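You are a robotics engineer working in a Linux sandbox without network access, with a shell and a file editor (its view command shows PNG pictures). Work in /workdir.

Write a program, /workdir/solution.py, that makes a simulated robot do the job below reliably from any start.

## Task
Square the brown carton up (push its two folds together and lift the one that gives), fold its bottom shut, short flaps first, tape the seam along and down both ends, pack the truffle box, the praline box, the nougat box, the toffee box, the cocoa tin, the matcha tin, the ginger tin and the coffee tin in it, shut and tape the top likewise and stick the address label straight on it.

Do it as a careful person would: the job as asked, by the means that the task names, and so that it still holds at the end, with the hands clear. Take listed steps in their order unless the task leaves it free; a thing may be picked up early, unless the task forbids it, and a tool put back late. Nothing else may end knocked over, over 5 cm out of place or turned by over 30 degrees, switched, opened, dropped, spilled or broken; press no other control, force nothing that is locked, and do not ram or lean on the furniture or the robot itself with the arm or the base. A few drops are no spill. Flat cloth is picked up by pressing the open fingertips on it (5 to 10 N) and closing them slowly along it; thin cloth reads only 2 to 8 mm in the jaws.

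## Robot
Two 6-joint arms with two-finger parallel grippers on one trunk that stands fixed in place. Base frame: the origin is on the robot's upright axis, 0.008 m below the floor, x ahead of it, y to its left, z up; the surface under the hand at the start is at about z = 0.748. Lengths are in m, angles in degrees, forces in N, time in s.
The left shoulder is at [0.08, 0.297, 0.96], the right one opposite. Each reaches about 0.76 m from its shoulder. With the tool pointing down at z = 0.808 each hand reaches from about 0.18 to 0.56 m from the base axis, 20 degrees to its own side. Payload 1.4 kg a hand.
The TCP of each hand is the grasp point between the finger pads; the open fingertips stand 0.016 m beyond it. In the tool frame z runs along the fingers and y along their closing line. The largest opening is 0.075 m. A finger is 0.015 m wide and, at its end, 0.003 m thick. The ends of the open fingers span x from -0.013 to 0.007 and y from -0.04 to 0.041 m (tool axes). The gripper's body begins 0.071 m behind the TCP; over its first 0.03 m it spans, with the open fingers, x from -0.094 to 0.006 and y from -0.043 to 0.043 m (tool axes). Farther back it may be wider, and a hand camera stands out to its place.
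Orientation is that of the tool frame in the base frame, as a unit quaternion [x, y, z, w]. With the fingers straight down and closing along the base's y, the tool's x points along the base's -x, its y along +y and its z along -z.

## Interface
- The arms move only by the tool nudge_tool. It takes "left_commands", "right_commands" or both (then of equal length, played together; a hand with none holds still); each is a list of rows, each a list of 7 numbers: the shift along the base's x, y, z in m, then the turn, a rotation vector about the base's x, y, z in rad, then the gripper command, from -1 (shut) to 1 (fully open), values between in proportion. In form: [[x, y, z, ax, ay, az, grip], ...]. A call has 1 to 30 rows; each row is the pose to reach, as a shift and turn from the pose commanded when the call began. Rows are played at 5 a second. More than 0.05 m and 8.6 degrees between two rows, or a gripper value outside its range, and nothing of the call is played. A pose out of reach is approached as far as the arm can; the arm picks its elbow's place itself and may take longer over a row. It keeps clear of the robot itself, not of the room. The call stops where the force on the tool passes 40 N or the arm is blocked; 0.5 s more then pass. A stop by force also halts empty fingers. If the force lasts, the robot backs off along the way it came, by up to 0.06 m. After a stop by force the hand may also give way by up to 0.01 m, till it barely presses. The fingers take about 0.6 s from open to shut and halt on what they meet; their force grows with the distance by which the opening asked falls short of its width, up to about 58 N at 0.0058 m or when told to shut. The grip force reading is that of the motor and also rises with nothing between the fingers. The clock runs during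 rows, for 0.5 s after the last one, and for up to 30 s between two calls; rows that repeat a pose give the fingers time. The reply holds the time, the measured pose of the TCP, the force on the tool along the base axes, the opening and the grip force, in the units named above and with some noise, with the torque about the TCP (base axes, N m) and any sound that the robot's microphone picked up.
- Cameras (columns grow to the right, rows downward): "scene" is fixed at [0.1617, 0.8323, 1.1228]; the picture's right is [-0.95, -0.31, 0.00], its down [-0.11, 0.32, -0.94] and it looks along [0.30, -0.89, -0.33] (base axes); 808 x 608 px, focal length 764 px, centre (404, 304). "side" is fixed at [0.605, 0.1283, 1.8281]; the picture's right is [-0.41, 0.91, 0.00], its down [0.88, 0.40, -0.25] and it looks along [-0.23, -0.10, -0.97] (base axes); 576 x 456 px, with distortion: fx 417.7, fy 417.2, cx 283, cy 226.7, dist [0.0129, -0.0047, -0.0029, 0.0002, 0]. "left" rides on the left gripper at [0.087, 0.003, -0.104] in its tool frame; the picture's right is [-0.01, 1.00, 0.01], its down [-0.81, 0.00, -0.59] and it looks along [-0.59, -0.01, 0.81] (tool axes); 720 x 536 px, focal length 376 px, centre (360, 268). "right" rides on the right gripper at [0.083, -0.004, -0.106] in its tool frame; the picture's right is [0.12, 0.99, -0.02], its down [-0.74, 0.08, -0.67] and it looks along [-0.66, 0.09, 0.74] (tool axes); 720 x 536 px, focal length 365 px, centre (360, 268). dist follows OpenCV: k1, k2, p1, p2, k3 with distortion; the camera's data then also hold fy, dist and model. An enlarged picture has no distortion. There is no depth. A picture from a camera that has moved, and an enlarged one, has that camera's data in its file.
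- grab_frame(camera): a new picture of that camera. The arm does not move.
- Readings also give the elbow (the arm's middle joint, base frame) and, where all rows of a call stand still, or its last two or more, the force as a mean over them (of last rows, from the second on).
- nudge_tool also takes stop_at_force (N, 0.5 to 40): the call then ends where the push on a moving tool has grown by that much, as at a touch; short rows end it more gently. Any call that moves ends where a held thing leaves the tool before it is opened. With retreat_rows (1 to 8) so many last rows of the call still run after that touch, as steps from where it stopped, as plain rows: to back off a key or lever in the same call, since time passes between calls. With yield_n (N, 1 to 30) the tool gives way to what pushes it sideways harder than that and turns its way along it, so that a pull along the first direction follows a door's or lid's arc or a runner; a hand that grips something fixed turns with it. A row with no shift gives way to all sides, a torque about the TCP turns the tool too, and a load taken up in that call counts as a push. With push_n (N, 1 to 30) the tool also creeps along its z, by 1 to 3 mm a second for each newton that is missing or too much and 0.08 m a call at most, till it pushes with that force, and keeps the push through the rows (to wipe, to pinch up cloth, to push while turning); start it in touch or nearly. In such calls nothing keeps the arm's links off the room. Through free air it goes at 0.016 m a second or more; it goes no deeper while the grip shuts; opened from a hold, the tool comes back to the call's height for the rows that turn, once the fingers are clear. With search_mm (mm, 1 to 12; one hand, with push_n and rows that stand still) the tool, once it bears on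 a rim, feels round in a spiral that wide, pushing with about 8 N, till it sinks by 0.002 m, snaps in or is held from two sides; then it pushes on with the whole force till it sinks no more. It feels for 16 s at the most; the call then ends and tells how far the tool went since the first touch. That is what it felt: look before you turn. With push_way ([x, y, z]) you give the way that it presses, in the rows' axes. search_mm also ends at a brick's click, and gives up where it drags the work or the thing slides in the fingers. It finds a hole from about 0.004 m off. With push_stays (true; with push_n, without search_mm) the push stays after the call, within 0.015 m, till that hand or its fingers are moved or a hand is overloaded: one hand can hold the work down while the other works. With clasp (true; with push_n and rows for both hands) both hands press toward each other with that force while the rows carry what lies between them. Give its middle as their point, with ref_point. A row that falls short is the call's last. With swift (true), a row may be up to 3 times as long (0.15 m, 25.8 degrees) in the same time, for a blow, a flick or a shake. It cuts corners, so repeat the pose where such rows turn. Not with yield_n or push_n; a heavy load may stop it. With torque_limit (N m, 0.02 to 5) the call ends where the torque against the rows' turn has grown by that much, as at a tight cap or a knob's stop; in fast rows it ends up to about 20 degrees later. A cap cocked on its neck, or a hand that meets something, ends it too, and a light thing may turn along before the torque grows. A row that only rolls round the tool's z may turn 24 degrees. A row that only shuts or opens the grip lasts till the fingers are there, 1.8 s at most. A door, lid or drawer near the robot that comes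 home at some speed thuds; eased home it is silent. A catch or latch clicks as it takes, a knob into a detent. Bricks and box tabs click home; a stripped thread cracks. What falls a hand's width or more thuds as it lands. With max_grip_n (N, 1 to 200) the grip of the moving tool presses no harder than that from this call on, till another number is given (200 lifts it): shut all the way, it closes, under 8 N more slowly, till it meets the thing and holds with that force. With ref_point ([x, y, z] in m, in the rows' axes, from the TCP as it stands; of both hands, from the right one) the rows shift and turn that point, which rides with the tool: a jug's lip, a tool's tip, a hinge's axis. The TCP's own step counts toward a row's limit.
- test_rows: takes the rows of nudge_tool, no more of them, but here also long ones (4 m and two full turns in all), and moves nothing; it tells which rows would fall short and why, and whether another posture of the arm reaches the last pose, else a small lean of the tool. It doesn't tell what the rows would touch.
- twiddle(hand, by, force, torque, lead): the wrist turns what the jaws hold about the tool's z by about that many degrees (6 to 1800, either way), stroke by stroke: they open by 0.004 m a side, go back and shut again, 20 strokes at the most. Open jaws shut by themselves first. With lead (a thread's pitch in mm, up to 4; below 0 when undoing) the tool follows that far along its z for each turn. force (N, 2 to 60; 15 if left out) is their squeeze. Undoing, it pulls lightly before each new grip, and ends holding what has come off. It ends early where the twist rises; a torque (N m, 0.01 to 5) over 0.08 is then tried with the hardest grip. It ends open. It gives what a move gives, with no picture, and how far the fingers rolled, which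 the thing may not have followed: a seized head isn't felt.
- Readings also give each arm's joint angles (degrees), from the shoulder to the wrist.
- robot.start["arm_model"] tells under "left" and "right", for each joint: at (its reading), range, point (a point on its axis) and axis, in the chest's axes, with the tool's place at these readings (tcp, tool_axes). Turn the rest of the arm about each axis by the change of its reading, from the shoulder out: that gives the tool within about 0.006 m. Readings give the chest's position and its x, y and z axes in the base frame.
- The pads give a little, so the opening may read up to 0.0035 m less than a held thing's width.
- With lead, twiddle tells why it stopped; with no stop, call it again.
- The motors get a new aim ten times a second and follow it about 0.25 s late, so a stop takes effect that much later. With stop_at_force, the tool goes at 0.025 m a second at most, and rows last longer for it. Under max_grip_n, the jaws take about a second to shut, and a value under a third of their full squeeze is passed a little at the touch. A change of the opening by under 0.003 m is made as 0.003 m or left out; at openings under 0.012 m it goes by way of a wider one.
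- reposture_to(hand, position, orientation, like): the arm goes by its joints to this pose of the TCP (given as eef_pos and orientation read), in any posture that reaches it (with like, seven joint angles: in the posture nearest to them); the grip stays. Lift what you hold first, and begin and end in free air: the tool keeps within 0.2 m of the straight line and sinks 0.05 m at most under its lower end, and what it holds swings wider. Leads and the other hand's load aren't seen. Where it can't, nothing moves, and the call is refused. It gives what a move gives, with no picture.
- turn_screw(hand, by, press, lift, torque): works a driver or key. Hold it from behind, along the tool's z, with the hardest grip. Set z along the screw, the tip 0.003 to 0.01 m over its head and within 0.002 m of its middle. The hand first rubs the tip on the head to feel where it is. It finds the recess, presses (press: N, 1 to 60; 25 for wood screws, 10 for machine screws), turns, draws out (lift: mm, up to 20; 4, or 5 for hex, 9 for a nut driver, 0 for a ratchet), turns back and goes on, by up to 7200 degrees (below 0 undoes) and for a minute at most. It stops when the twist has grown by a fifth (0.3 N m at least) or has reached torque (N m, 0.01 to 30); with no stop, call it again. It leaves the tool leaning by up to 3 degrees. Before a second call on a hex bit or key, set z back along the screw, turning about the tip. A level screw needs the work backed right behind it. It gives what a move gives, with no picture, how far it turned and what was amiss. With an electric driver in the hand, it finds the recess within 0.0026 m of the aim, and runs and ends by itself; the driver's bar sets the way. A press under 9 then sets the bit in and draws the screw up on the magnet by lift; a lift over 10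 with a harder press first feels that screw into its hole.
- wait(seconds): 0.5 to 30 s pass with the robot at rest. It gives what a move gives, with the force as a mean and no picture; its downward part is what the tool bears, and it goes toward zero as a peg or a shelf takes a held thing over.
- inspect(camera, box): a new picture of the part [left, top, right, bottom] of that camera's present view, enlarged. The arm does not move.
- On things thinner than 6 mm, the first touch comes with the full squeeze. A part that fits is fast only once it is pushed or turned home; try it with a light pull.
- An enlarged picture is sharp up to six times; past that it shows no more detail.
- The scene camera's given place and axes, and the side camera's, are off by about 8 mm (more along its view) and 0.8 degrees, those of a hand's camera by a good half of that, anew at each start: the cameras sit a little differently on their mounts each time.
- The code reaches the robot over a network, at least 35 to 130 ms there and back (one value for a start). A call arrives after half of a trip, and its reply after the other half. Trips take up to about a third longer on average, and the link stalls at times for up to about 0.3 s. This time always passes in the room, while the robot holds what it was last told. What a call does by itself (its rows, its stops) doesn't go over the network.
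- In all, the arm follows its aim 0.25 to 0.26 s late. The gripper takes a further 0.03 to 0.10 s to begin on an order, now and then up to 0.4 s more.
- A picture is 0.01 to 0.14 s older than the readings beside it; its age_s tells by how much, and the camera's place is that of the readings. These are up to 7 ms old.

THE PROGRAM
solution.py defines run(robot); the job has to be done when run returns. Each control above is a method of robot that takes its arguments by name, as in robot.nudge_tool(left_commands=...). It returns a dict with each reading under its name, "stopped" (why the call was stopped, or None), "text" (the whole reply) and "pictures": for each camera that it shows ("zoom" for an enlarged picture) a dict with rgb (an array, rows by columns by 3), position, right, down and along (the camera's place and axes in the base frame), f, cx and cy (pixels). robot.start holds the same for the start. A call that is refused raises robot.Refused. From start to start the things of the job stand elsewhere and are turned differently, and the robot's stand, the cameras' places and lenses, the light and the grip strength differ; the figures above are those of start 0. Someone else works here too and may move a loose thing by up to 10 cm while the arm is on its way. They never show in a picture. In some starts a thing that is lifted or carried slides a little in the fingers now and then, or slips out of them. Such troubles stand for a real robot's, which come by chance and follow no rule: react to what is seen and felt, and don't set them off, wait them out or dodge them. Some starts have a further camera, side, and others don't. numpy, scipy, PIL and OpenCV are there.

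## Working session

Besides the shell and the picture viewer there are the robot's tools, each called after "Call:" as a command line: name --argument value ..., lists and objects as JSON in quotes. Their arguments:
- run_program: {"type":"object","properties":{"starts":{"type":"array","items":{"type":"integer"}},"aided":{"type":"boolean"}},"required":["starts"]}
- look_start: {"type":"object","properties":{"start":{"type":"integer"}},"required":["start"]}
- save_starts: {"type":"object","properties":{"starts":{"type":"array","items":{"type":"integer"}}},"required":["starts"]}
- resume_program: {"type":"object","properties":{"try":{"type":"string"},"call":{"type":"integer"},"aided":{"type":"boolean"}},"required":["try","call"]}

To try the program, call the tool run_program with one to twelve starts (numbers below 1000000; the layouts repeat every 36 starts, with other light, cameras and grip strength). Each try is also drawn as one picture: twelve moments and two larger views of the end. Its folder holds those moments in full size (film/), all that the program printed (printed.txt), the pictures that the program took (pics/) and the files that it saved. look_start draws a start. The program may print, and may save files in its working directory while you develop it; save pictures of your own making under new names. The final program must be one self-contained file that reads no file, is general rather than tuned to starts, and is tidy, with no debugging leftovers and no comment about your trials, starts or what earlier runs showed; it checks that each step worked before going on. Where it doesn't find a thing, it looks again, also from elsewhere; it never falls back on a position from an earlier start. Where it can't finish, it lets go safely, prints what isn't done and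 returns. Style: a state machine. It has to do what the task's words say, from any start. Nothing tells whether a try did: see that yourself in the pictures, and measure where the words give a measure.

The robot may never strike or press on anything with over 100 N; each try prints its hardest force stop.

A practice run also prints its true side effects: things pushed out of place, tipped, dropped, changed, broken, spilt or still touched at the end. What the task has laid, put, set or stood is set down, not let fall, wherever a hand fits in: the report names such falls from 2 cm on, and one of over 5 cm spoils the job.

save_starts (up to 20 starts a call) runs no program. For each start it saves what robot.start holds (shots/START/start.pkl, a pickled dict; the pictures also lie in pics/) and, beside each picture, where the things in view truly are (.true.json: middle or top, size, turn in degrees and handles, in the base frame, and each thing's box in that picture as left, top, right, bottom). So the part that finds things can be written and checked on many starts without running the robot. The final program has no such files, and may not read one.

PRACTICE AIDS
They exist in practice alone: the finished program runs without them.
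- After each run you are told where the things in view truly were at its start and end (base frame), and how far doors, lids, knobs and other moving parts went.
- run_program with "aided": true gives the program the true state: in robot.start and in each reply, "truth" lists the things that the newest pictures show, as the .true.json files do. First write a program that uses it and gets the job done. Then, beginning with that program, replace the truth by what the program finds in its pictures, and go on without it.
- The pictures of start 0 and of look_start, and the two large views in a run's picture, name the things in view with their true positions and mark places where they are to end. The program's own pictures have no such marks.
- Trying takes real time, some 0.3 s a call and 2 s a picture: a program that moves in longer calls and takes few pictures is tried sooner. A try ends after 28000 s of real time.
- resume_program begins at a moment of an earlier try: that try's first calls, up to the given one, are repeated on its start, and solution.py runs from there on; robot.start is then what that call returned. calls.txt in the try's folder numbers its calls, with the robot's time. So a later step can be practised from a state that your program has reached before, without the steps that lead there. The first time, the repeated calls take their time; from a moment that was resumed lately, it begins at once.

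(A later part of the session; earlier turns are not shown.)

```bash
cd /workdir; cat src/7_cell.py src/4_things.py
```

```text
# ---------------------------------------------------------------- knowing where things are

TABLE_ABOUT = .745


def check(condition, trouble):
    if not condition:
        raise Trouble(trouble)


def spread(Q, first, count):
    """So many postures that differ most from each other, in a short order."""
    chosen = [first]
    for _ in range(count):
        chosen.append(Q[np.min([np.linalg.norm((Q - q) * (1, 1, 1, 1, 1.3, .6), axis=1) for q in chosen], 0).argmax()])
    order = [chosen.pop(0)]
    while chosen:
        order.append(chosen.pop(int(np.argmin([np.abs(q - order[-1]).max() for q in chosen]))))
    return order[1:]


def raised(arm, yaw, lean=0, out=.27, z=1.):
    """A pose well above the table, at a bearing from the arm's base."""
    return Pose(vec(*arm.chain.base[:2], z) + heading(yaw) * out, rot(Z, yaw) @ rot(Y, -lean) @ DOWN)


class Cell(Rig):
    """The robot, with what it has seen of the things around it."""

    def __init__(self, robot):
        super().__init__(robot, robot.start['arm_model'])
        self.goods, self.gun, self.feeder, self.card = all_goods(), Gun('tape gun'), Feeder('label feeder'), Card('card')
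        self.table, self.carton, self.likely, self.unknown = None, None, [], []
        self.views, self.scene_error, self.doubts = [], Pose(), 0
        self.mounts = {arm: View(robot.start['pictures'][arm.name], [], arm).mount for arm in self.arms}

    def loose(self):
        """The things that stand on the table and may be put elsewhere."""
        things = [good for good in self.goods if not good.packed] + [self.gun]
        return [thing for thing in things if thing.pose and thing not in (self.left.held, self.right.held)]

    def fixed(self):
        return [block for thing in (self.table, self.feeder, self.card) if thing.pose for block in thing.blocks()]

    def blocks(self, *without):
        things = [thing for thing in self.loose() + [self.carton] if thing not in without]
        return self.fixed() + self.unknown + [block for thing in things for block in thing.blocks()]

    def look(self, arm=None):
        """A new picture from a hand's camera, or from the scene camera."""
        camera = arm.name if arm else 'scene'
        view = View(self.call('grab_frame', camera=camera)['pictures'][camera], self.arms, arm)
        if not arm:
            view.pose = view.given @ self.scene_error
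        return view

    def viewpoints(self, arm, target, distances, blocks, steep=.5):
        """Postures in which the hand's camera sees a point over its fingers."""
        mount = self.mounts[arm]
        sight = mount.R @ unit(vec(0, -.25, 1))
        R = ATTITUDES[(ATTITUDES @ sight)[:, 2] < -steep]
        P = np.vstack([target - R @ (mount.p + sight * distance) for distance in distances])
        Q, margin = arm.chain.solve_all(P, np.tile(R, (len(distances), 1, 1)))
        Q = Q[margin > 10]
        Q = Q[self.space(arm, blocks, Arm.FULL, bool(self.other(arm).held)).gaps(Q) > .018] if len(Q) else Q
        check(len(Q), f'the {arm.name} hand finds no place to look from')
        return Q

    def aim_camera(self, arm, target, cost):
        """Bring a hand to the posture of least cost from which it sees a point."""
        self.move(arm, arm.chain.pose(min(self.viewpoints(arm, target, (.22, .3), self.blocks()), key=cost)), Arm.FULL)

    def overview(self):
        """Pictures of the whole table."""
        views, low = [], [Block(Pose((.6, 0, TABLE_ABOUT)), (.45, .9, .11))]
        for how in [(yaw, 0, .3, 1.) for yaw in (35, 0, -35)] + [(yaw, 15, .32, 1.08) for yaw in (-30, -5, 25)]:
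            self.travel({arm: raised(arm, *how) for arm in self.arms}, low, Arm.FULL)
            views += [self.look(arm) for arm in self.arms]
        return views + [self.look()], low

    def calibrate(self):
        """Find the flat carton, look at it from many postures and work out the errors of arms and cameras from that."""
        views, low = self.overview()
        brown, sheet = votes(views, BROWN, TABLE_ABOUT), oblong(-1, 1, -1, 1) * (LONG + SHORT, WALL + 2 * FLAP) / 2
        place, yaw, score = seek([(brown, filled(sheet * .95), 1), (brown, border(sheet * 1.12), -.5)], range(-150, -29, 3))
        check(score > .5, 'the flat carton is not in sight')
        low += [Block(Pose((place[0] + .37, 0, .9)), (.2, .6, .17)), Block(Pose((.5, place[1] * .7, 1)), (.5, .015, .5))]
        tours = [spread(self.viewpoints(arm, place + vec(0, arm.side * .06, TABLE_ABOUT), (.26, .31, .36), low, .55), arm.q, 8)
                 for arm in self.arms]
        for postures in zip(*tours):
            self.travel({arm: arm.chain.pose(q) for arm, q in zip(self.arms, postures)}, low[:2])
            views += [self.look(arm) for arm in self.arms]

        def cameras(x):
            errors = dict(zip(self.arms, x[4:34].reshape(2, -1)))
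            return [v.arm.camera(v.read_q, v.mount, errors[v.arm]) if v.arm else v.given @ twist(x[34:]) for v in views]

        flat_carton, doubt = Carton(corner=2), np.r_[np.radians([1, .7, .7, 2, 2, 3]), np.repeat([.007, .004, .007], 3)]
        fit = Fit(lambda x: flat_carton.placed(x[:3], x[3], True).solids(), np.r_[place[:2], TABLE_ABOUT, yaw, np.zeros(36)],
                  np.r_[.03, .03, .015, 5, doubt, doubt, .006, .006, [.012] * 4], views, (45, 30, 18, 10, 6, 4, 3), 16, cameras)
        check(fit.share > .5, 'the pictures of the flat carton do not agree')
        for arm, errors in zip(self.arms, fit.x[4:34].reshape(2, -1)):
            arm.calibrate(errors)
        for view, pose in zip(views, cameras(fit.x)):
            view.pose = pose
        self.scene_error, self.carton = twist(fit.x[34:]), flat_carton.placed(fit.x[:3], fit.x[3], True)
        self.table = Table(views, fit.x[2])
        return views

    def in_sight(self, views, height):
        """The cells of the table over which two pictures show this height."""
        points = CELLS + Z * (self.table.z + height)
        return (self.table.inside(CELLS) > -.03) & (sum(view.shows(points, view.project(points)) for view in views) > min(len(views) - 1, 1))

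    def find(self, thing, views, allowed=True):
        """Seek a thing on the table. A good is sought where nothing else stands."""
        allowed = allowed & (self.table.inside(CELLS) > -.03)
        if isinstance(thing, Good):
            allowed &= self.in_sight(views, .02)
            for block in [block for other in self.loose() if other.name != thing.name for block in other.blocks()]:
                allowed &= block.distance(CELLS + Z * (self.table.z + .02)) > .012
        return thing.find(views, self.table.z, allowed)

    def tour(self, arm, target):
        """Pictures of a point from four sides."""
        for q in spread(self.viewpoints(arm, target, (.32, .4), self.blocks()), arm.q, 4):
            self.move(arm, arm.chain.pose(q), Arm.FULL)
            yield self.look(arm)

    def review_goods(self):
        """Look the goods over, and follow those that have got elsewhere."""
        goods, self.unknown = [thing for thing in self.loose() if thing is not self.gun], []
        views = [*self.tour(self.left, np.mean([good.pose.p for good in goods], 0)), self.look()] if goods else []
        for good in goods:
            trial, near = copy(good), np.linalg.norm((CELLS - good.pose.p)[..., :2], axis=2) < .14
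            if (trial.refine(views, good.pose) or self.find(trial, views, near)) and norm(trial.pose.p - good.pose.p) > .01:
                good.pose, good.lying = trial.pose, trial.lying

    def search(self, thing, arm, around):
        """Look for a thing from several sides, around a point and then on toward the carton."""
        views = []
        for target in np.linspace(around, self.carton.foot, 3, endpoint=False):
            for view in self.tour(arm, target):
                views += [view] if views else [view, self.look()]
                if len(views) > 2 and self.find(thing, views):
                    return
            thing.upset = True
        raise Trouble(f'the {thing.name} is not to be found')

    def relocate(self, thing, arm, guess):
        """Measure a thing from a hand, and search for it if it is not near a guess. Tells whether it was."""
        thing.pose = guess
        there = thing.refine([self.look(arm)], guess)
        if not there:
            self.search(thing, arm, guess.p)
        return there

    def confirm(self, thing, arm):
        """Measure a thing from the hand that is about to take it. Returns how it lies against where it was thought to."""
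        thought = thing.pose
        check(self.relocate(thing, arm, thought), f'the {thing.name} was not where it had been')
        check(norm(thing.pose.p - thought.p) < .015 and angle(thing.pose.R, thought.R) < 12, f'the {thing.name} has shifted')
        return thing.pose @ thought.inv()

    def fit_carton(self, views, guess, handicap=0.):
        """How well the pictures bear out a carton near a guess (over 1 where they do), that carton and the cameras' places."""
        def carton(x):
            return guess.changed(None, x[4], **dict(zip(guess.folds, x[5:]))).placed(x[:3], x[3], guess.lying)

        fit = Fit(lambda x: carton(x).solids(), [*guess.middle[:2], self.table.z, guess.pose.yaw, guess.corner, *guess.folds.values()],
                  [.02, .02, .002, 8, .01 if guess.closed else 12, 6, 6, 6, 6], views, (36, 24, 16, 10, 6, 4, 3))
        return fit.overlap(BROWN) + .4 * fit.share - handicap, carton(fit.x), fit.cameras

    def seek_carton(self, views, carton):
        """Guesses of such a carton anywhere on the table, standing or lying."""
        rigid, guesses = carton.closed or min(carton.folds.values()) > 45, []
        for lying, corner in ((False, 90), (True, 90))[:1 + carton.closed] if rigid else ((False, 80), (True, 75), (True, 35), (True, 3)):
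            model = carton.changed(None, corner).placed(vec(0, 0, 0), 0, lying)
            high = model.points().max(0)
            brown, outline = votes(views, BROWN, self.table.z + high[2] * .6), oblong(-1, 1, -1, 1) * high[:2]
            probes, allowed = [(brown, filled(outline * .85), 1), (brown, border(outline * 1.2), -.5)], self.in_sight(views, high[2] * .6)
            for yaws in np.arange(-180, 0, 6).reshape(5 if corner > 45 else 3, -1):
                place, yaw, _ = seek(probes, yaws, allowed)
                guesses.append(model.placed(place + Z * self.table.z, carton.pose.yaw + wrap(yaw - carton.pose.yaw, 180), lying))
        return guesses

    def see_carton(self, *others):
        """Look at the carton from both sides and measure it, beginning at the thought state and at other likely ones."""
        carton, arms = self.carton, [arm for arm in self.arms if not arm.held]
        for outward, enough in ((-5, 1.04), (20, 1), (5, .97)):
            target, halos, goals = carton.points().mean(0), [guess.halo() for guess in (carton, *others)], {}
            blocks = self.blocks() + halos[:1] + [Block(Pose((.5, np.clip(target[1], -.08, .08), 1)), (.5, .03, .5))]
            for arm in arms:
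                Q, usual = self.viewpoints(arm, target, (.36, .42), blocks), arm.solve(raised(arm, arm.side * outward, 20, .3, 1.1))[0]
                goals[arm] = arm.chain.pose(Q[np.linalg.norm((Q - usual) * (2, 1, 1, 1, 1, .5), axis=1).argmin()])
            self.travel(goals, self.blocks(), Arm.FULL, shunned=halos)
            *_, scene = views = [self.look(arm) for arm in arms] + [self.look()]
            scene.doubt = scene.doubt * (1 + len(arms))
            fits = [self.fit_carton(views, guess) for guess in dict.fromkeys((self.carton, carton, *others))]
            if max(fit[0] for fit in fits) < 1.13:
                kinds = {guess.closed: guess for guess in (*others, self.carton)}.values()
                fits += [self.fit_carton(views, guess) for kind in kinds for guess in self.seek_carton(views, kind)]
                fits.append(self.fit_carton(views, max(fits, key=lambda fit: fit[0])[1]))
            for side in carton.folds:
                low, high = np.percentile([guess.folds[side] for guess in (self.carton, *others)], (0, 100))
                if high - low > 10:
                    best = max(fits, key=lambda fit: fit[0])[1]
                    fits += [self.fit_carton(views, best.changed(**{side: fold}), .04) for fold in np.arange(low, min(high - 5, 65), 14)]
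            quality, carton, cameras = max(fits, key=lambda fit: fit[0])
            if quality > enough:
                self.carton, self.views, self.scene_error = carton, views, scene.given.inv() @ cameras[scene]
                scene.pose = cameras[scene]
                return carton
        raise Trouble('the carton is not to be made out')

    def confirm_carton(self, hand=None, within=.016):
        """With the hands where they are, make sure that the carton has stayed in its place. Returns it as one of them sees it.

        A difference that comes again after a new measurement lies with the cameras, so more is allowed then.
        """
        views = {arm: self.look(arm) for arm in (*self.arms, None) if not arm or arm.held is not self.gun}
        quality, carton, cameras = self.fit_carton(list(views.values()), self.carton)
        if quality < .95 - .07 * self.doubts or np.abs(carton.points() - self.carton.points())[:, :2].max() > within + .006 * self.doubts:
            self.doubts += 1
            raise Trouble('the carton has shifted')
        self.doubts, carton = 0, carton.changed(views[hand].pose @ cameras[views[hand]].inv() @ carton.pose)
        return carton.placed(vec(*carton.foot[:2], self.table.z), carton.pose.yaw, carton.lying)

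    def move(self, arm, pose, opening=None, swept=None):
        """Bring one hand to a pose. The other one makes way if it is idle."""
        other, goals = self.other(arm), {arm: pose}
        swept = swept or arm.balls(arm.solve(pose)[0], arm.hand(opening))
        if not other.busy and gap_between(swept, other.balls())[0] < .02:
            goals[other] = raised(other, other.side * 35)
        self.travel(goals, self.blocks(), {arm: opening})

    def approach(self, *steps, opening=None):
        """Bring hands to where their steps begin."""
        if len(steps) == 1:
            self.move(steps[0].arm, steps[0].aims[0].pose, opening, steps[0].swept)
        else:
            self.travel({step.arm: step.aims[0].pose for step in steps}, self.blocks(), opening)
        self.settle(*(step.arm for step in steps))


# ---------------------------------------------------------------- the things on the table

class Table:
    """The table top, with its frame at the near left corner."""
    WIDTH = 1.275

    def __init__(self, views, height):
        dark, w = votes(views, DARK, height), self.WIDTH
        edges = [np.vstack([line((-d, 0), (-d, -w)), line((0, d), (.25, d)), line((0, -w - d), (.25, -w - d))]) for d in (.01, -.01)]
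        place, yaw, self.score = seek([(dark, edges[0], 1), (dark, edges[1], -1)], range(-15, 16))
        self.z, self.pose = height, flat(place + Z * height, yaw)

    def inside(self, points):
        """How far points lie within the edges."""
        x, y, _ = np.moveaxis(self.pose.inv() @ points, -1, 0)
        return np.minimum(x, np.minimum(-y, y + self.WIDTH))

    def blocks(self, sunk=0):
        return [Block(self.pose @ Pose((.4, -self.WIDTH / 2, -.1 - sunk)), (.41, self.WIDTH / 2 + .01, .1))]


class Thing:
    """Something that stands upright, with its frame at its foot."""
    SURE, TURN = .65, 4

    def __init__(self, name):
        self.name, self.pose, self.upset = name, None, False

    def find(self, views, height, allowed):
        """Seek it all over the allowed part of the table."""
        place, yaw, score = seek(self.probes(lambda colour, z: votes(views, colour, height + z)), self.YAWS, allowed)
        return score > self.SURE and self.refine(views, flat(place + Z * height, yaw))

    def refine(self, views, guess):
        """Measure it near a guess. Tells how well the pictures bear it out: 0 if it is not there."""
        fit = Fit(lambda x: self.solids(flat(x[:3], x[3])), [*guess.p, guess.yaw], (.01, .01, .0015, self.TURN), views, step=6)
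        there = fit.share > .33 and fit.count > 12
        if there:
            self.pose = flat(fit.x[:3], fit.x[3])
        return fit.share * there

    def balls(self, pose):
        return np.column_stack([pose @ self.BALLS[:, :3], self.BALLS[:, 3]])


class Good(Thing):
    """A box or tin to be packed. If it has fallen on its side, its lid faces along x."""
    HEIGHT, WEIGHT, WIDTHS, BALANCE, BALLS = .0365, .4, (.03, .068), vec(0, 0, .018), np.array([(0, 0, .018, .028)])
    OUTLINE, ON_SIDE, TURN, SURE = oblong(-.023, .023, -.023, .023), Pose((-HEIGHT / 2, 0, .0232), rot(Y, 90)), 15, .5

    def __init__(self, name, colour, lying=False):
        super().__init__(name)
        self.colour, self.packed, self.lying = colour, False, lying

    @property
    def square(self):
        return self.lying or isinstance(self, Box)

    def body(self, pose):
        return pose @ self.ON_SIDE if self.lying else pose

    def probes(self, votes_at):
        top = votes_at(self.colour, self.HEIGHT - .004)
        return [(votes_at(self.colour, .015), filled(self.OUTLINE * .7), .7), (top, border(self.OUTLINE * .8), .5),
                (top, border(self.OUTLINE * 1.35), -.5), (top, disc(0, 0, .05), -.3)]

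    def find(self, views, height, allowed):
        """One that may have been upset is also sought lying."""
        self.lying = False
        best = super().find(views, height, allowed)
        if self.upset:
            place, turn, score = seek(Good.probes(self, lambda colour, z: votes(views, colour, height + z)), Box.YAWS, allowed)
            for lying, yaw in [(False, turn)] + [(True, turn + more) for more in (0, 45, 90, 135)] if score > .4 else ():
                trial = type(self)(self.name, self.colour, lying)
                merit = trial.refine(views, flat(place + Z * height, yaw)) - .06 * lying
                if merit > best:
                    best, self.pose, self.lying = merit, trial.pose, lying
            if self.lying and self.printed(views, -1) > self.printed(views, 1):
                self.pose = self.pose @ flat((0, 0, 0), 180)
        return best

    def printed(self, views, end):
        """Above 0 if an end of the lying good is seen to bear print, as its lid does; below 0 if it is seen to be plain."""
        points, normal = self.body(self.pose) @ np.insert(filled(disc(0, 0, .013)), 2, self.HEIGHT * (end > 0), 1), self.pose.R[:, 0] * end
        seen = [view for view in views if unit(view.pose.p - points[0]) @ normal > .4 and view.shows(points, view.project(points)).all()]
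        return sum(np.clip(view.colours(view.project(points)).std(0).max() / .08, 0, 2) - 1 for view in seen)


class Box(Good):
    YAWS = range(0, 90, 10)

    def solids(self, pose):
        return [Solid(self.body(pose), self.OUTLINE, 0, .036, self.colour)]

    def blocks(self):
        return [Block(self.body(self.pose) @ Pose(Z * .018), (.023, .023, .018))]


class Tin(Good):
    YAWS, SURE = (0,), .65

    def probes(self, votes_at):
        lid, body = votes_at(CREAM, self.HEIGHT), votes_at(self.colour, self.HEIGHT - .007)
        return [(lid, filled(disc(0, 0, .012)), .6), (lid, disc(0, 0, .028), -.4), (body, disc(0, 0, .021), .7),
                (votes_at(self.colour, .012), disc(0, 0, .01), .3), (body, disc(0, 0, .045), -.7)]

    def solids(self, pose):
        body = Solid(self.body(pose), disc(0, 0, .0233), 0, .037, self.colour)
        return [body] if self.lying else [body, Solid(pose, disc(0, 0, .018, 16), .037, .0372, CREAM)]

    def blocks(self):
        return [Block(self.body(self.pose) @ flat(Z * .0185, yaw), (.0215, .0125, .0185)) for yaw in (0, 60, 120)]


def all_goods():
    return [Box('truffle box', Colour((148, 188), (.33, 2))), Box('praline box', Colour((200, 235), (.4, 2))),
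            Box('nougat box', Colour((315, 357), (.3, .8))), Box('toffee box', Colour((16, 37), (.6, 2))),
            Tin('cocoa tin', RED), Tin('matcha tin', Colour((62, 105), (.38, 2))),
            Tin('ginger tin', Colour((32, 54), (.55, 2))), Tin('coffee tin', Colour(light=(-1, .36)))]


class Gun(Thing):
    """The tape gun, lying on its side: x runs from the handle to the nose."""
    YAWS, WIDTHS = range(-180, 180, 5), (.012, .03)
    ROLLER, ROLLER_RADIUS, BALANCE, WEIGHT = vec(.1422, -.052, .03), .0115, vec(.015, 0, .029), 4.4
    HANDLE, ROLL, HUB = oblong(-.153, -.024, -.0272, -.0078), disc(.036, .0095, .0537, 28), disc(.036, .0095, .0373, 24)
    BALLS = np.array([(*p, .029, .028) for p in disc(.038, .009, .028, 8)]
                     + [(.1422, -.052, z, .0115) for z in (.012, .029, .044)]
                     + [(x, y, z, r) for x, y, r in ((.122, -.036, .012), (.1, -.04, .014)) for z in (.014, .041)]
                     + [(x, -.0175, .027, .014) for x in np.linspace(-.141, -.03, 6)])

    def probes(self, votes_at):
        red, amber, handle = votes_at(RED, .052), votes_at(AMBER, .045), votes_at(RED, .03)
        return [(red, filled(disc(.036, .0095, .03)), .5), (amber, disc(.036, .0095, .047), .5),
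                (handle, line((-.145, -.0175), (-.03, -.0175)), .7)]

    def solids(self, pose):
        return [Solid(pose, self.ROLL, .003, .052, AMBER), Solid(pose, self.HUB, .052, .0525, RED),
                Solid(pose, self.HANDLE, .0125, .043, RED), Solid(pose, oblong(.08, .154, -.064, -.02), 0, .056)]

    def blocks(self):
        return [Block(self.pose @ flat((.036, .0095, .027), yaw), (.05, .029, .027)) for yaw in (0, 60, 120)] + [
            Block(self.pose @ Pose((.118, -.04, .027)), (.036, .024, .027)),
            Block(self.pose @ Pose((-.085, -.0175, .022)), (.069, .011, .022))]


class Feeder(Thing):
    """The label feeder. Its frame lies under the middle of the label, x away from the label's free end."""
    YAWS, HEIGHT = range(-180, 180, 5), .075

    def probes(self, votes_at):
        white, navy = votes_at(WHITE, self.HEIGHT), votes_at(NAVY, self.HEIGHT - .005)
        rim = [line((0, .047), (.075, .047)), line((.075, .047), (.075, -.047)), line((.075, -.047), (0, -.047))]
        return [(white, filled(oblong(-.045, .025, -.028, .028)), .6), (white, border(oblong(-.06, .04, -.042, .042)), -.4),
                (navy, np.vstack(rim), .6)]

    def solids(self, pose):
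        return Label('').solids(pose + Z * self.HEIGHT) + [Solid(pose, oblong(-.025, .092, -.06, .06), 0, self.HEIGHT - .002, DARK)]

    def blocks(self):
        return [Block(self.pose @ Pose((.033, 0, .037)), (.059, .06, .037))]


class Label(Thing):
    """The address label. Its balls are the room that it takes as it hangs from the jaws."""
    WEIGHT, WIDTHS, BALANCE, TURN = 0, (-1, .005), vec(0, 0, 0), 8
    BALLS = np.array([(x, y, z, .014) for x, z in ((0, -.005), (.035, -.02)) for y in (-.02, .02)])

    def solids(self, pose):
        return [Solid(pose, oblong(-.05, .031, -.0325, .0325), 0, .0003, WHITE)]


class Card(Thing):
    """The instruction card that leans behind the work, with its frame in the middle of its lower edge."""
    YAWS, SURE = range(-40, 41, 2), .5

    def probes(self, votes_at):
        cream = votes_at(CREAM, 0)
        ends = [line((.01, side * .235), (.01, side * .26)) for side in (1, -1)]
        return [(cream, filled(oblong(.01, .04, -.21, .21)), 1), (cream, line((-.012, -.22), (-.012, .22)), -.5),
                (cream, np.vstack(ends), -.3)]

    def solids(self, pose):
        return [Solid(pose @ Pose(R=rot(Y, -60)), oblong(0, .3, -.21, .21), 0, .001, CREAM)]

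    def blocks(self):
        return [Block(self.pose @ Pose(R=rot(Y, -60)) @ Pose((.15, 0, -.08)), (.155, .215, .082))]
```

```bash
cd /workdir; cat src/91_job.py; cat src/6_plans.py
```

```text
# ---------------------------------------------------------------- the job

class Job(Worker):
    """The state machine. Each state does one step, or finds it done, and names the next state."""
    STEPS = ('squaring the carton', 'folding its bottom', 'taping its bottom', 'packing the goods', 'folding its top',
             'taping its top', 'sticking the label on')
    WAY_OUT = {'give_up': 'clear_hands', 'return_gun': 'clear_hands', 'clear_hands': None}

    def __init__(self, robot):
        super().__init__(robot)
        self.state, self.done, self.visits, self.failures = 'survey', 0, Counter(), Counter()
        self.resume, self.given_up, self.creased, self.jams = None, False, {}, 0

    @property
    def stage(self):
        """What visits and failures are counted by."""
        return self.state, self.done, sum(good.packed for good in self.goods)

    def care(self, usual):
        """1 for the usual number of visits to a state, and less as it has to make do."""
        return np.interp(self.visits[self.stage], (usual, usual + 6), (1, .1))

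    def observe(self):
        carton, self.likely = self.see_carton(*self.likely), []
        return carton

    @property
    def place(self):
        """Where the carton is to stand for the step at hand."""
        return self.places[np.clip(self.done - 2, 0, 2)]

    def set_right(self, fitness, care):
        """Bring the carton back to its place if it has strayed too far: by a long flap while one stands. Tells whether it had."""
        carton, place = self.carton, self.place
        if fitness(carton) > .35 * care * fitness(place):
            return False
        if min(carton.folds[side] for side in SIDES) < 20:
            self.carry_toward(place, care)
        else:
            self.slide(carton.placed(place.foot, place.pose.yaw))
        self.observe()
        return True

    def survey(self):
        views = self.calibrate()
        missing = [thing for thing in [self.card, self.feeder, self.gun, *self.goods] if not self.find(thing, views)]
        for thing in missing:
            arm = self.left if isinstance(thing, Good) else self.right
            if thing is not self.card:
                self.search(thing, arm, self.carton.foot + vec(.05, arm.side * .33, 0))
        return 'prepare'

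    def prepare(self):
        """While the carton lies flat, put the gun and the goods out of the way of the work."""
        self.places = [self.work_place(Carton(closed=closed), packing) for closed, packing in ((False, False), (True, True), (True, False))]
        zone = self.course()
        self.reserved = np.vstack([zone, zone_of(*self.places, wider=.06)])
        if self.make_room(zone):
            return 'prepare'
        if not self.gun_turned:
            self.turn_gun(zone)
        return 'square'

    def square(self):
        carton = self.observe()
        if not carton.lying or carton.corner > 45:
            return 'stand'
        self.open_up(1.25 + .15 * min(self.failures[self.stage], 2))
        return 'square'

    def stand(self):
        """Bring the carton upright and square to where it can be shut."""
        carton, care = self.carton, self.care(4)
        if carton.lying and carton.corner < 45:
            return 'square'
        square = not carton.lying and abs(carton.corner - 90) < 10 - 4 * care
        if square and self.fit_for_shutting(carton) > .5 * care * self.fit_for_shutting(self.place):
            self.done, self.creased, self.jams = max(self.done, 1), {}, 0
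            return 'fold'
        if carton.lying or carton.closed or not self.true_up(self.place):
            self.carry_toward(self.place, care)
        self.observe()
        return 'stand'

    def proud_flap(self):
        """The short flap that may be in the long ones' way: one that could not be squeezed home, after jams each in turn."""
        ends = sorted(ENDS, key=lambda side: -self.creased.get(side, 0))
        doubtful = self.jams or self.creased.get(ends[0], 0) > PROUD
        return ends[self.jams // 2 % 2] if doubtful and self.failures[self.stage] < 3 else None

    def fold(self):
        carton = self.carton
        if carton.lying:
            return 'stand'
        if self.set_right(self.fit_for_shutting, self.care(9)):
            return 'fold'
        standing = [side for side, fold in carton.folds.items() if fold < (45 if side in ENDS else 36)]
        fresh = [side for side in ENDS if side not in self.creased and max(carton.folds[long] for long in SIDES) < 10]
        if standing and standing[0] in ENDS:
            self.bend(standing[0])
        elif fresh:
            self.creased[fresh[0]] = self.crease(fresh[0], .012 if carton.closed or self.jams else .017)
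        elif not standing:
            self.done = 5 if carton.closed else 2
            return 'tape'
        else:
            return self.fold_long(*standing)
        self.observe()
        return 'fold'

    def fold_long(self, side, second=None):
        """If a long flap of the empty carton jams, the short ones are first squeezed once more."""
        self.bend(side, second and self.proud_flap())
        if self.observe().folds[side] < 36:
            self.creased, self.jams = self.creased if self.carton.closed or self.jams else {}, self.jams + 1
        return 'fold'

    def tape(self):
        if self.set_right(self.fit_for_taping, self.care(1)):
            return 'tape'
        self.make_room(zone_of(taping_plan().best(self.right, self.carton.pose, self.fixed())))
        if self.gun_step(self.gun.pose, True).merit <= 0:
            self.turn_gun()
        self.take_gun(True)
        self.roll_tape(.01 + .002 * self.failures[self.stage])
        self.lay_gun(self.gun.pose)
        return 'check_tape'

    def check_tape(self):
        carton = self.observe()
        if min(carton.folds[side] for side in SIDES) < 78:
            return 'fold'
        if self.bare_spots():
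            print('The tape is missing in places.')
            if self.visits[self.stage] < 3 + self.failures[('tape', *self.stage[1:])]:
                return 'tape'
        self.done = 6 if carton.closed else 3
        return 'label' if carton.closed else 'gather'

    def gather(self):
        """Fetch the far goods while the carton is not in the arm's way."""
        far = [good for good in self.by_distance(self.goods) if norm((good.pose.p - self.left.chain.base)[:2]) > .52]
        if not far or self.visits[self.stage] > 18 or self.failures[self.stage] > 3:
            self.review_goods()
            return 'turn_over'
        self.shift_good(far[0], zone_of(self.place, wider=.02))
        return 'gather'

    def turn_over(self):
        if self.observe().closed:
            return 'set_up'
        self.tip_over(self.place)
        return 'turn_over'

    def set_up(self):
        """Bring the carton, open end up, to where it can be packed."""
        care = self.care(3)
        if not self.carton.lying and self.fit_for_packing(self.carton) > .65 * care * self.fit_for_packing(self.place):
            return 'pack'
        self.carry_toward(self.place, care)
        self.observe()
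        return 'set_up'

    def pack(self):
        waiting = [good for good in self.goods if not good.packed]
        if not waiting:
            self.observe()
            self.done = 4
            return 'stand'
        place = PLACES[-len(waiting)]
        goods = self.by_distance(good for good in waiting if isinstance(good, place[0]))
        merits = {tilt: self.packing(self.carton, place, tilt).merit for tilt in tilts(place)}
        if max(merits.values()) <= 0:
            return 'set_up'
        for beside in PLACES[:-len(waiting)] if self.blocked[place] else ():
            if beside[:2] == (Box, place[1]):
                aims = self.enter(beside, max(merits, key=merits.get), 0)
                self.thread(aims[:4])
                self.shove(aims)
        choices = [(merit, (good, tilt)) for tilt, merit in merits.items() if merit > .6 * max(merits.values())
                   for good in goods if not good.lying]
        choice = pick_best(choices, lambda choice, least: self.picking(*choice, OFF_MIDDLE, least=max(least, .3)).merit)
        if choice:
            self.stow(choice[0], place, choice[1])
        else:
            self.shift_good(goods[0])
        return 'pack'

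    def label(self):
        merit, *how = self.labelling(self.observe())
        if merit < (.72 if self.visits[self.stage] < 3 else .1) and not self.right.held:
            goal = self.sliding_goal(self.carton, lambda goal, least: self.labelling(goal, least / .6)[0] * .6, 2)
            if self.labelling(goal)[0] > merit * 1.2:
                self.slide(goal)
                return 'label'
        check(how, 'the hands cannot bring the label to the carton')
        self.stick_label(*how)
        carton, label = self.observe(), Label('label')
        check(label.refine(self.views, carton.pose @ how[3]), 'the label is not on the carton')
        if abs(wrap(label.pose.yaw - carton.pose.yaw, 180)) > 8:
            print('The label is stuck on askew.')
        self.done = 7
        return 'return_gun'

    @property
    def gun_is_back(self):
        home = self.gun_home
        return not home or not self.right.held and norm(self.gun.pose.p - home.p) < .04 and angle(self.gun.pose.R, home.R) < 23

    def return_gun(self):
        if self.gun_is_back:
            return 'clear_hands'
        pose, merit = self.home_for_gun(self.carton)
        if not self.right.held and self.gun_step(self.gun.pose, False).merit <= 0:
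            self.turn_gun()
        elif merit > .3:
            if not self.right.held:
                self.take_gun(False)
            self.lay_gun(pose)
            self.confirm(self.gun, self.right)
        else:
            self.slide(self.sliding_goal(self.observe(), lambda goal, _: self.home_for_gun(goal)[1] * 1.5))
            self.observe()
        return 'return_gun'

    def clear_hands(self):
        self.travel({arm: raised(arm, arm.side * 30) for arm in self.arms if not arm.held}, self.blocks(), Arm.FULL)
        return None

    def draw_back(self):
        """After a trouble: take all force off, let go of what is not carried, and raise the hands."""
        for arm in self.arms:
            arm.relax()
            arm.aim, arm.busy = Aim(arm.pose), False
            if arm.held and arm.width < arm.held.WIDTHS[0]:
                arm.held.upset, arm.held = True, None
        self.go({arm: arm.aim.exerting(opening=None if arm.held else min(arm.width + .02, Arm.FULL)) for arm in self.arms}, hold=2)
        for arm in self.arms:
            start, other = arm.aim.pose, self.other(arm).balls()
            least = min(gap_between(arm.balls(), other)[0] - .005, -.005)
            way = list(takewhile(lambda pose: arm.reach(pose) > 0 and gap_between(arm.balls(arm.solve(pose)[0]), other)[0] > least, (
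                start.back(.02 * (not arm.held)) + Z * z for z in np.linspace(0, max(TABLE_ABOUT + .22 - start.p[2], .05), 9))))
            if way:
                self.go({arm: way}, speed=.07)
        return 'take_stock' if self.table and not self.given_up else self.resume

    def take_stock(self):
        if self.left.held:
            self.set_good_aside()
        self.observe()
        if self.right.held is self.gun:
            self.lay_gun(self.gun.pose)
        self.review_goods()
        return self.resume

    def give_up(self):
        """Put down whatever the hands hold."""
        if self.left.held:
            self.set_good_aside()
        if self.right.held is self.gun:
            self.lay_gun(self.gun.pose)
        return 'return_gun' if self.table else None

    def step(self):
        """Do one state. One that fails is taken up again; one that keeps failing leads to the way out."""
        state, stage = self.state, self.stage
        self.visits[stage] += 1
        try:
            check(self.visits[stage] < 30, 'there is no headway')
            self.state = getattr(self, state)()
        except (Trouble, ValueError, ArithmeticError, cv2.error) as trouble:
            print(f'{state}: {trouble}')
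            self.failures[stage] += 1
            if state not in ('draw_back', 'take_stock'):
                self.resume = 'check_tape' if state == 'tape' else state
            if self.failures[stage] > 5:
                self.resume, self.given_up = self.resume and self.WAY_OUT.get(self.resume, 'give_up'), True
            self.state = self.resume if state == 'draw_back' else 'draw_back'

    def run(self):
        while self.state:
            self.step()
        left = self.STEPS[self.done:] + ('putting the tape gun back',) * (not self.gun_is_back)
        print('Not done: ' + ', '.join(left) + '.' if left else 'The carton is packed, taped and labelled.')


def run(robot):
    Job(robot).run()


# ---------------------------------------------------------------- choosing how a hand does a step

def attitudes(step, steepest=90):
    """Tool axes that point down or lean up to so far, with every roll."""
    return np.array([rot(heading(toward), lean) @ DOWN @ rot(Z, roll) for lean in range(0, steepest + 1, step)
                     for toward in np.linspace(0, 360, max(1, round(360 / step * sin(lean))), endpoint=False)
                     for roll in range(0, 360, step)])


DOWN, NOWHERE = frame(-Z, -X), np.zeros((0, 4))
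ATTITUDES = attitudes(15)
PAD = vec(-.003, 0, .006)
FINGER_TIP = np.array([(x, y, .016) for x in (-.013, .007) for y in (-.0023, .0023)])


def touch(point, R, way, force=0):
    """The shut fingertips bear on a point, with the corner or edge that is foremost along a way."""
    ahead = FINGER_TIP @ (way @ R)
    at = FINGER_TIP[ahead > ahead.max() - 1e-4].mean(0)
    return Aim(tip_at(point, R, at), way * force, None, at)


def ease(gap):
    """1 for a gap that is ample, 0 for one that is too tight."""
    return np.minimum(gap / .015 + .3, 1)


class Step:
    """One hand's way through a step. Its merit is 1 at best, and 0 or less where it can't be done."""

    def __init__(self, merit=-1., arm=None, aims=(), hand=None):
        self.merit, self.arm, self.aims, self.hand = merit, arm, aims, hand

    @cached_property
    def balls(self):
        return self.arm.balls(np.array([self.arm.solve(aim.pose)[0] for aim in self.aims]), self.hand)

    @property
    def swept(self):
        """Centres and radii of all the room that the arm needs on the way."""
        centres, radii = self.balls
        return centres.reshape(1, -1, 3), np.tile(radii, len(centres))


class Plan:
    """All the ways (a cost and aims each) in which a hand could do a step, in a frame that is placed later."""

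    def __init__(self, ways, opening=0, near=(), load=None):
        costs, self.ways = zip(*ways)
        self.P, self.R = (np.array([[getattr(aim.pose, part) for aim in way] for way in self.ways]) for part in 'pR')
        self.hand, self.near = hand_balls(opening), near
        room = np.ones(len(costs))
        for block in near:
< truncated lines 346-364 >
...[some].reshape(-1, 6), NOWHERE)
            centres = (centres.reshape(len(some), len(frames), -1, 3) - p[:, None]) @ R
            for block in self.near:
                gaps = np.minimum(gaps, (block.distance(centres) - radii).min((1, 2)))
            merits = np.minimum(bound[some], ease(gaps)) * self.worth[some]
            if merits.max() > least:
                least, chosen = float(merits.max()), self.ways[self.kept[some[merits.argmax()]]]
        return Step(least, arm, [aim.within(f) for aim, f in zip(chosen, frames)], self.hand) if chosen else Step()


def finest(steps):
    return max(steps, key=lambda step: step.merit)


def pick_best(choices, merit, enough=1.):
    """Of (worth, choice) pairs, the choice for which worth times merit(choice, least) is most, or None."""
    best, chosen = 0, None
    for worth, choice in sorted(choices, key=lambda pair: -pair[0]):
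        if worth * enough <= best * 1.05:
            break
        value = worth * min(merit(choice, best / worth), enough)
        if value > best + 1e-6:
            best, chosen = value, choice
    return chosen


# ---------------------------------------------------------------- the ways of each step

OPENING = ((9, 18), (18, 15), (30, 9), (45, 6), (60, 4), (75, 3), (90, 2.5))
BENDING = (90, 100, 110, 120, 130, 138)


@cache
def squaring_plan(side, off, start):
    """The frame lies on the table under the left fold, x toward the right one.

    The aims: over the table, beside the fold, at it, through the corner angles of OPENING, then those of BENDING.
    The left fingertips bear on the lower board of their fold, the right fingers' flank on the upper board of theirs.
    """
    angles = [start] + [max(a, start) for a, _ in OPENING]

    def way(turn, tilt):
        def tip(x, z, lean, force, down=0):
            return touch(vec(x, off, z), rot(X, tilt) @ rot(Y, -side * lean) @ frame(-Z, turn * Y), -Z).exerting((side * force, 0, -down))

        forces = np.interp(angles, *zip(*OPENING))
        if side > 0:
            opening = [tip(-BOARD * sin(a), .001, np.interp(a, (30, 75), (24, 34)), force, force / 6) for a, force in zip(angles, forces)]
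            bending = [tip(-.007, .05, 40, 0)] + [tip(-.006, .05, 58, a / 35) for a in BENDING]
        else:
            opening = [tip(LONG + .001 + SHORT * cos(a) + BOARD * sin(a), max(SHORT * sin(a) - .004 - a / 9000, .003), 7, force)
                       for a, force in zip(angles, forces)]
            bending = [tip(LONG + (.007 - .05 * cos(a)) / sin(a) + .14 * cos(a), .14 * sin(a), 24, a / 35) for a in (90, *BENDING)]
        beside = opening[0].exerting() + -X * side * .016
        return [beside + Z * .02, beside, *opening, *bending]

    return Plan((abs(tilt) / 25, way(turn, tilt)) for turn in (1, -1) for tilt in range(-30, 31, 10))


@cache
def sliding_plan(side, across, corner, lying, closed, *folds):
    """The frame lies on the table under the carton's middle.

    The shut fingertips bear on one end of a lying carton, from the table. The open jaws come astride a corner of a standing one.
    """
    carton = Carton(Pose(), corner, closed, dict(zip(ENDS + SIDES, folds))).placed(vec(0, 0, 0), 0, lying)
    if lying:
        opening, inward, point = 0, X * side, vec(-side * (LONG / 2 + BOARD) - cos(corner) * SHORT / 2, 0, .001)
        force = inward * 7 - Z * (2.5 if side > 0 else .5)
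    else:
        opening, inward, point = .04, unit(vec(side, -across, 0)), vec(-side * (LONG / 2 + BOARD), across * (SHORT / 2 + BOARD), 0)
        force, point = unit(point) * (-10 if closed else -6), point + Z * (carton.depth - .03)

    def way(turn, tilt, lean):
        beside = np.cross(Z, inward)
        R = rot(inward, tilt) @ rot(beside, -lean) @ frame(-Z, turn * (beside if lying else inward))
        aim = touch(point + inward * opening / 2 * cos(tilt), R, -Z if lying else inward)
        near = aim.exerting(force * Z)
        return [aim + (Z * .023 - inward * (.025 + opening / 4)), near + inward * -.015, near + inward * .004] + [aim.exerting(force)] * 5

    tilts = range(-30, 31, 10) if lying else range(-50, 51, 10)
    return Plan(((abs(tilt) / (40 if lying else 160) + lean / 200, way(turn, tilt, lean))
                 for turn, tilt, lean in product((1, -1), tilts, range(25, 66, 10))), opening, carton.blocks())


@cache
def pinch_plan(side, corner, leads):
    """In the carton's frame: the jaws come over a flap's free edge, then hold it, bent outward by each of the leads."""
    carton = Carton(corner=corner)
    hinge, half = carton.hinge(side)

    def way(turn, slant, off, share):
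        poses = [hinge @ Pose((BOARD / 2, off, .057), rot(Y, lead * share) @ rot(X, slant) @ frame(-Z, turn * Y)) for lead in leads]
        return [Aim(pose) for pose in [poses[0].back(.05 / cos(slant) ** .5), *poses]]

    ways = ((abs(slant) / 400 + abs(off) * 3 + abs(share - 1) / 5, way(turn, slant, off, share)) for turn, slant, off, share in product(
        (1, -1), range(-60, 61, 12), np.linspace(-.4, .4, 5) * half, (.5, 1, 1.4) if any(leads) else (1,)))
    return Plan(ways, .04, carton.blocks([side]) + [Block(hinge @ Pose((BOARD / 2, 0, .03)), (0, half, .03))])


@cache
def edge_plan(side, start=0):
    """In the carton's frame: the fingertips lie across a flap's free edge and press it down along its arc."""
    carton = Carton(folds=dict.fromkeys(ENDS, 95 * (side in SIDES)) | {'front': 45 * (side == 'back')})
    hinge, half = carton.hinge(side)
    force, lowest = (9, -.045) if side in ENDS else (13, .003)
    arc = [(rot(Y, -a) @ vec(BOARD * min(.5 + a / 60, 1), 0, FLAP) + X * .008 * (a / 52) ** 2, np.interp(a, (25, 52), (force, 4)))
           for a in [start] + [a for a in (6, 13, 22, 32, 42, 52) if a > start + 4]]
    points = [(arc[0][0] + Z * .014, 0), *arc, *((vec(-.056, 0, z), 4) for z in np.linspace(.03, lowest, 5 if side in ENDS else 3))]
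    ways = ((abs(lean) / 300 + abs(off) * 2 + abs(skew) / 120,
             [Aim(tip_at(p + vec(.005 * (turn < 0), off, 0), rot(Z, skew) @ rot(X, lean) @ frame(-Z, turn * X)), -Z * f).within(hinge)
              for p, f in points])
            for turn, lean, skew, off in product((1, -1)[:1 + (side in SIDES)], range(-40, 41, 10), range(-30, 31, 15), np.linspace(-.5, .5, 5) * half))
    return Plan(ways, 0, carton.blocks([side]))


@cache
def keeping_plan(end, side):
    """In the carton's frame: the fingertips come between the long flaps and keep a short one down while one of those closes."""
    carton = Carton(folds=dict.fromkeys(ENDS, 90))
    sweep = [Block(carton.flap(side, fold) @ Pose(Z * FLAP / 2), (BOARD, LONG / 2, FLAP / 2)) for fold in (20, 40)]
    sign, ways = vec(1 if end == 'right' else -1, 1 if side == 'front' else -1, 1), []
    for R, x, y in product(ATTITUDES, (.047, .065, .08), (0, .025, .045)):
        aim = touch(sign * (x, y, -.004), R, -Z, 1)
        ways.append((.3 * (1 + R[2, 2]), [aim.exerting() + (Z * .03 - R[:, 2] * (.02, 0, .02)), aim]))
    return Plan(ways, 0, carton.blocks(ENDS) + sweep)


@cache
def squeeze_plan(side):
    """In the carton's frame: the open jaws come down astride an end wall and its bent flap, and close on both."""
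    carton = Carton(folds=dict.fromkeys(ENDS, 70))
    points = ((-.012, .05, 0), (-.012, 0, 3), (-.012, -.03, 3), (-.003, -.03, 0))

    def way(turn, lean, tilt, off):
        R = rot(X, lean) @ rot(Y, tilt) @ frame(-Z, turn * Y)
        return [Aim(tip_at(vec(x, off, z), R), -Z * f).within(carton.hinge(side)[0]) for x, z, f in points]

    return Plan(((abs(k[1]) / 200 + abs(k[2]) / 70 + abs(k[3]) * 2, way(*k)) for k in product(
        (1, -1), range(-40, 41, 10), (-10, 0, 10), (-.04, -.02, 0, .02, .04))), Arm.FULL, carton.blocks([side]))


@cache
def shutting_plan():
    """In the carton's frame: the open hand comes down astride the seam's left end and holds both long flaps shut."""
    def way(lean):
        R = rot(Y, lean) @ DOWN
        return [touch(vec(-.08, 0, BOARD + z), R, -Z).exerting(-Z * force, opening) for z, force, opening in (
            (.075, 0, .075), (.04, 2, .075), (.02, 6, .075), (.01, 8, .06), (0, 10, .05), (0, 14, .05))]

    return Plan(((abs(lean + 10) / 200, way(lean)) for lean in range(-50, 31, 10)), Arm.FULL, Carton(folds=SHUT).blocks(SIDES))


SHUT = dict.fromkeys(ENDS + SIDES, 90)
STEADY = ((-.04, .06), (0, .06), (.04, .06))


@cache
def dab_plan(*points):
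    """In the carton's frame: the shut fingertips come down on one of these points of its top, not so flat that they dig in."""
    return Plan(((.7 * (1 + R[2, 2]) + abs(R[2, 0]) * .2 + max(abs(R[2, 1]) - .62, 0) * 8, [touch(vec(*p, BOARD), R, -Z)])
                 for p in points for R in attitudes(15, 60)), 0, Carton(folds=SHUT).blocks())


def gun_grip(reverse):
    """The tool on the gun's handle; reversed, its camera is on the side of the roll."""
    return Pose((-.045 if reverse else -.065, -.0175, .026), frame(sin(20) * X - cos(20) * Z, X if reverse else -X))


@cache
def gun_plan(reverse):
    return Plan([(0, [Aim(gun_grip(reverse) + Z * .06), Aim(gun_grip(reverse))])], .045)


@cache
def nudging_plan(far):
    """In the gun's frame: the fingertips come down behind the roll and push it ahead."""
    return Plan((1 + R[2, 2] + abs(R[0, 0]) / 4, [touch(vec(x, .016, z), R, X) for x, z in ((-.035, .08), (-.035, .03), (far - .018, .03))])
                for R in attitudes(15, 30) if R[0, 2] > .1 and abs(R[0, 0]) < .5)


def rolling(grip, x, z, pitch, force=(0, 0, 0)):
    """In the carton's frame: the gun's roller on the line of the seam, the gun pitched about it."""
    R = rot(Y, pitch + 90) @ rot(X, 90)
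    return Aim(tip_at(vec(x, 0, z), R, Gun.ROLLER) @ grip, force, None, grip.inv() @ Gun.ROLLER)


AT_WALL, ON_TOP, TAB = LONG / 2 + BOARD + Gun.ROLLER_RADIUS, BOARD + Gun.ROLLER_RADIUS, .058
TAPING = ((AT_WALL + .03, -.053, 10), (AT_WALL, -.053, 10), (AT_WALL, .01, 10), (.06, ON_TOP, 0), (0, ON_TOP, -10),
          (-.05, ON_TOP, -25), (-.1, ON_TOP, -52), (-AT_WALL, .005, -55), (-AT_WALL, -.06, -55), (-AT_WALL - .03, -.06, -34))


@cache
def taping_plan(first=0):
    grip = gun_grip(True)
    return Plan([(0, [rolling(grip, *k) for k in TAPING[first:]])], .02, load=Gun('').balls(grip.inv()))


PIVOT = vec(0, -.055, -.04)


@cache
def pivot_plan(side):
    """The frame lies amid the two fingertips that hold the carton by its end walls. They come beside it, touch it, then press.

    They bear on a corner, for the carton to swing about, but not on their narrow edges, which are slippery.
    """
    inward = X * side

    def way(R):
        aim = touch(-inward * (LONG / 2 + BOARD), R, inward)
        return [aim + inward * -.02, aim + inward * .006] + [aim.exerting(inward * 9 + Z * .5)] * 7

    ways = ((max(abs(abs(R[0, 0]) - .3) - .05, 0) * 2 + .1 - .1 * R[0, 2] * side, way(R))
            for R in ATTITUDES if R[0, 2] * side > .3 and abs(R[0, 0]) < max(abs(R[0, 1]) * .85, .35))
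    return Plan(ways, 0, [Block(Pose(), (LONG / 2, .2, .2))])


OFF_MIDDLE = .005


def good_grip(tilt, short=0.):
    """The tool on a good, tilted about the jaws' closing line."""
    return tip_at(vec(-short, 0, Good.HEIGHT - np.interp(tilt, (20, 30), (.007, .011))), rot(Y, -tilt) @ DOWN, PAD)


@cache
def dragging_plan():
    """The frame lies amid a good's top, x away from the arm: the shut fingers hook over its far rim and draw it nearer."""
    return Plan((tilt / 25 + abs(roll) / 150, [touch(vec(x, 0, z), rot(Y, -tilt) @ DOWN @ rot(Z, roll), -Z, force)
                                               for x, z, force in ((.028, .02, 0), (.032, -.003, 4), (-.005, -.003, 4))])
                for tilt, roll in product(range(45, 70, 3), range(-90, 91, 15)))


@cache
def picking_plan(square, tilt, short=0., askew=False):
    """In a good's frame: from above to the grip. A box is taken by its faces, unless that may be askew."""
    grip = good_grip(tilt, short)
    yaws = range(0, 360, 90 if square and not askew else 10)
    return Plan(((square * abs(wrap(yaw, 90)) / 25, [Aim(pose).within(flat((0, 0, 0), yaw)) for pose in (grip.back(.02) + Z * .035, grip)])
                 for yaw in yaws), .066)


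@cache
def righting_plan():
    """In a lying good's frame: the jaws take it aslant, from the side of its lid, so that they can stand it up."""
    grips = [Good.ON_SIDE @ good_grip(tilt, .006) @ tip_at(PAD, rot(Z, roll), PAD) for tilt, roll in ((50, 0), (40, 180))]
    return Plan(((0, [Aim(grip.back(.02) + Z * .04), Aim(grip)]) for grip in grips), .066)


@cache
def packing_plan(tilt, x, y, z, square):
    """In the carton's frame: a good goes down between the flaps in five aims, swung clear of its neighbour, then to its place.

    Then the hand rises off it. By a box it comes down again on the side of the carton's middle, and pushes it to the wall.
    """
    def way(yaw, cant, entry):
        def aim(across, high, lean, swing=0):
            return Aim(tip_at(vec(x + .1 * sin(swing), across, z + high) + grip @ TIP, rot(Y, -swing) @ rot(X, lean) @ grip.R))

        grip, out = flat((0, 0, 0), yaw) @ good_grip(tilt, OFF_MIDDLE), np.sign(y)
        first, last = vec(y / 2 + entry / 1200, FLAP + .02 - z, entry), vec(y, 0, cant + 200 * y * square)
        push = [aim(out * far, high, cant + 200 * out * far) for far, high in ((-.018, .034), (-.018, .004), (.036, .004)) if square]
        down = [aim(*(last + (first - last) * share), 5 * (x > 0)) for share in (1, .75, .5, .25, .11)]
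        return [*down, aim(*last), aim(y, .034, last[2]), *push]

    yaws = (0, 180) if square else (-20, -10, 0, 10, 20, 160, 170, 180, 190, 200)
    return Plan(((abs(cant) / 30 + abs(entry) / 200 + abs(wrap(yaw, 180)) / 100, way(yaw, cant, entry)) for yaw, cant, entry in product(
        yaws, (-4, 0, 4) if square else (-8, -4, 0, 4, 8), range(-30, 31, 10))), .056, Carton(closed=True).blocks())


def label_grip(skew, turn, dip=0):
    """The tool on the label's free end, in the label's frame. The jaws come askew, and bend that end squarely up."""
    return Pose((-.038, 0, 0), rot(Y, dip)) @ tip_at(-X * .008 * abs(sin(skew)), frame(heading(skew), turn * heading(skew + 90)))


@cache
def label_plan(skew, turn, laying):
    """In the label's frame. To take it, the jaws come before its free end, onto it, up with it as they close, and off.

    To lay it, its far end touches first and the jaws come down on an arc about that. The last three aims draw them away.
    """
    def way(dip):
        arc = [.085 * vec(1 - cos(a), 0, sin(a)) for a in np.linspace(dip + 10, dip / 3, 5)]
        shifts = (arc[0] + Z * .015, *arc, *(arc[-1] + vec(*k) for k in ((-.012, 0, 0), (-.025, 0, .01), (-.025, 0, .04)))) if laying else (
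            -X * .035, X * 0, .021 * vec(1 - cos(dip), 0, sin(dip)), Z * .03, vec(-.01, 0, .05), vec(-.04, 0, .08))
        return [Aim(label_grip(skew, turn, dip) + shift) for shift in shifts]

    return Plan(((dip / 120, way(dip)) for dip in range(12, 73 if laying else 61, 4)), .012 if laying else .03)
```

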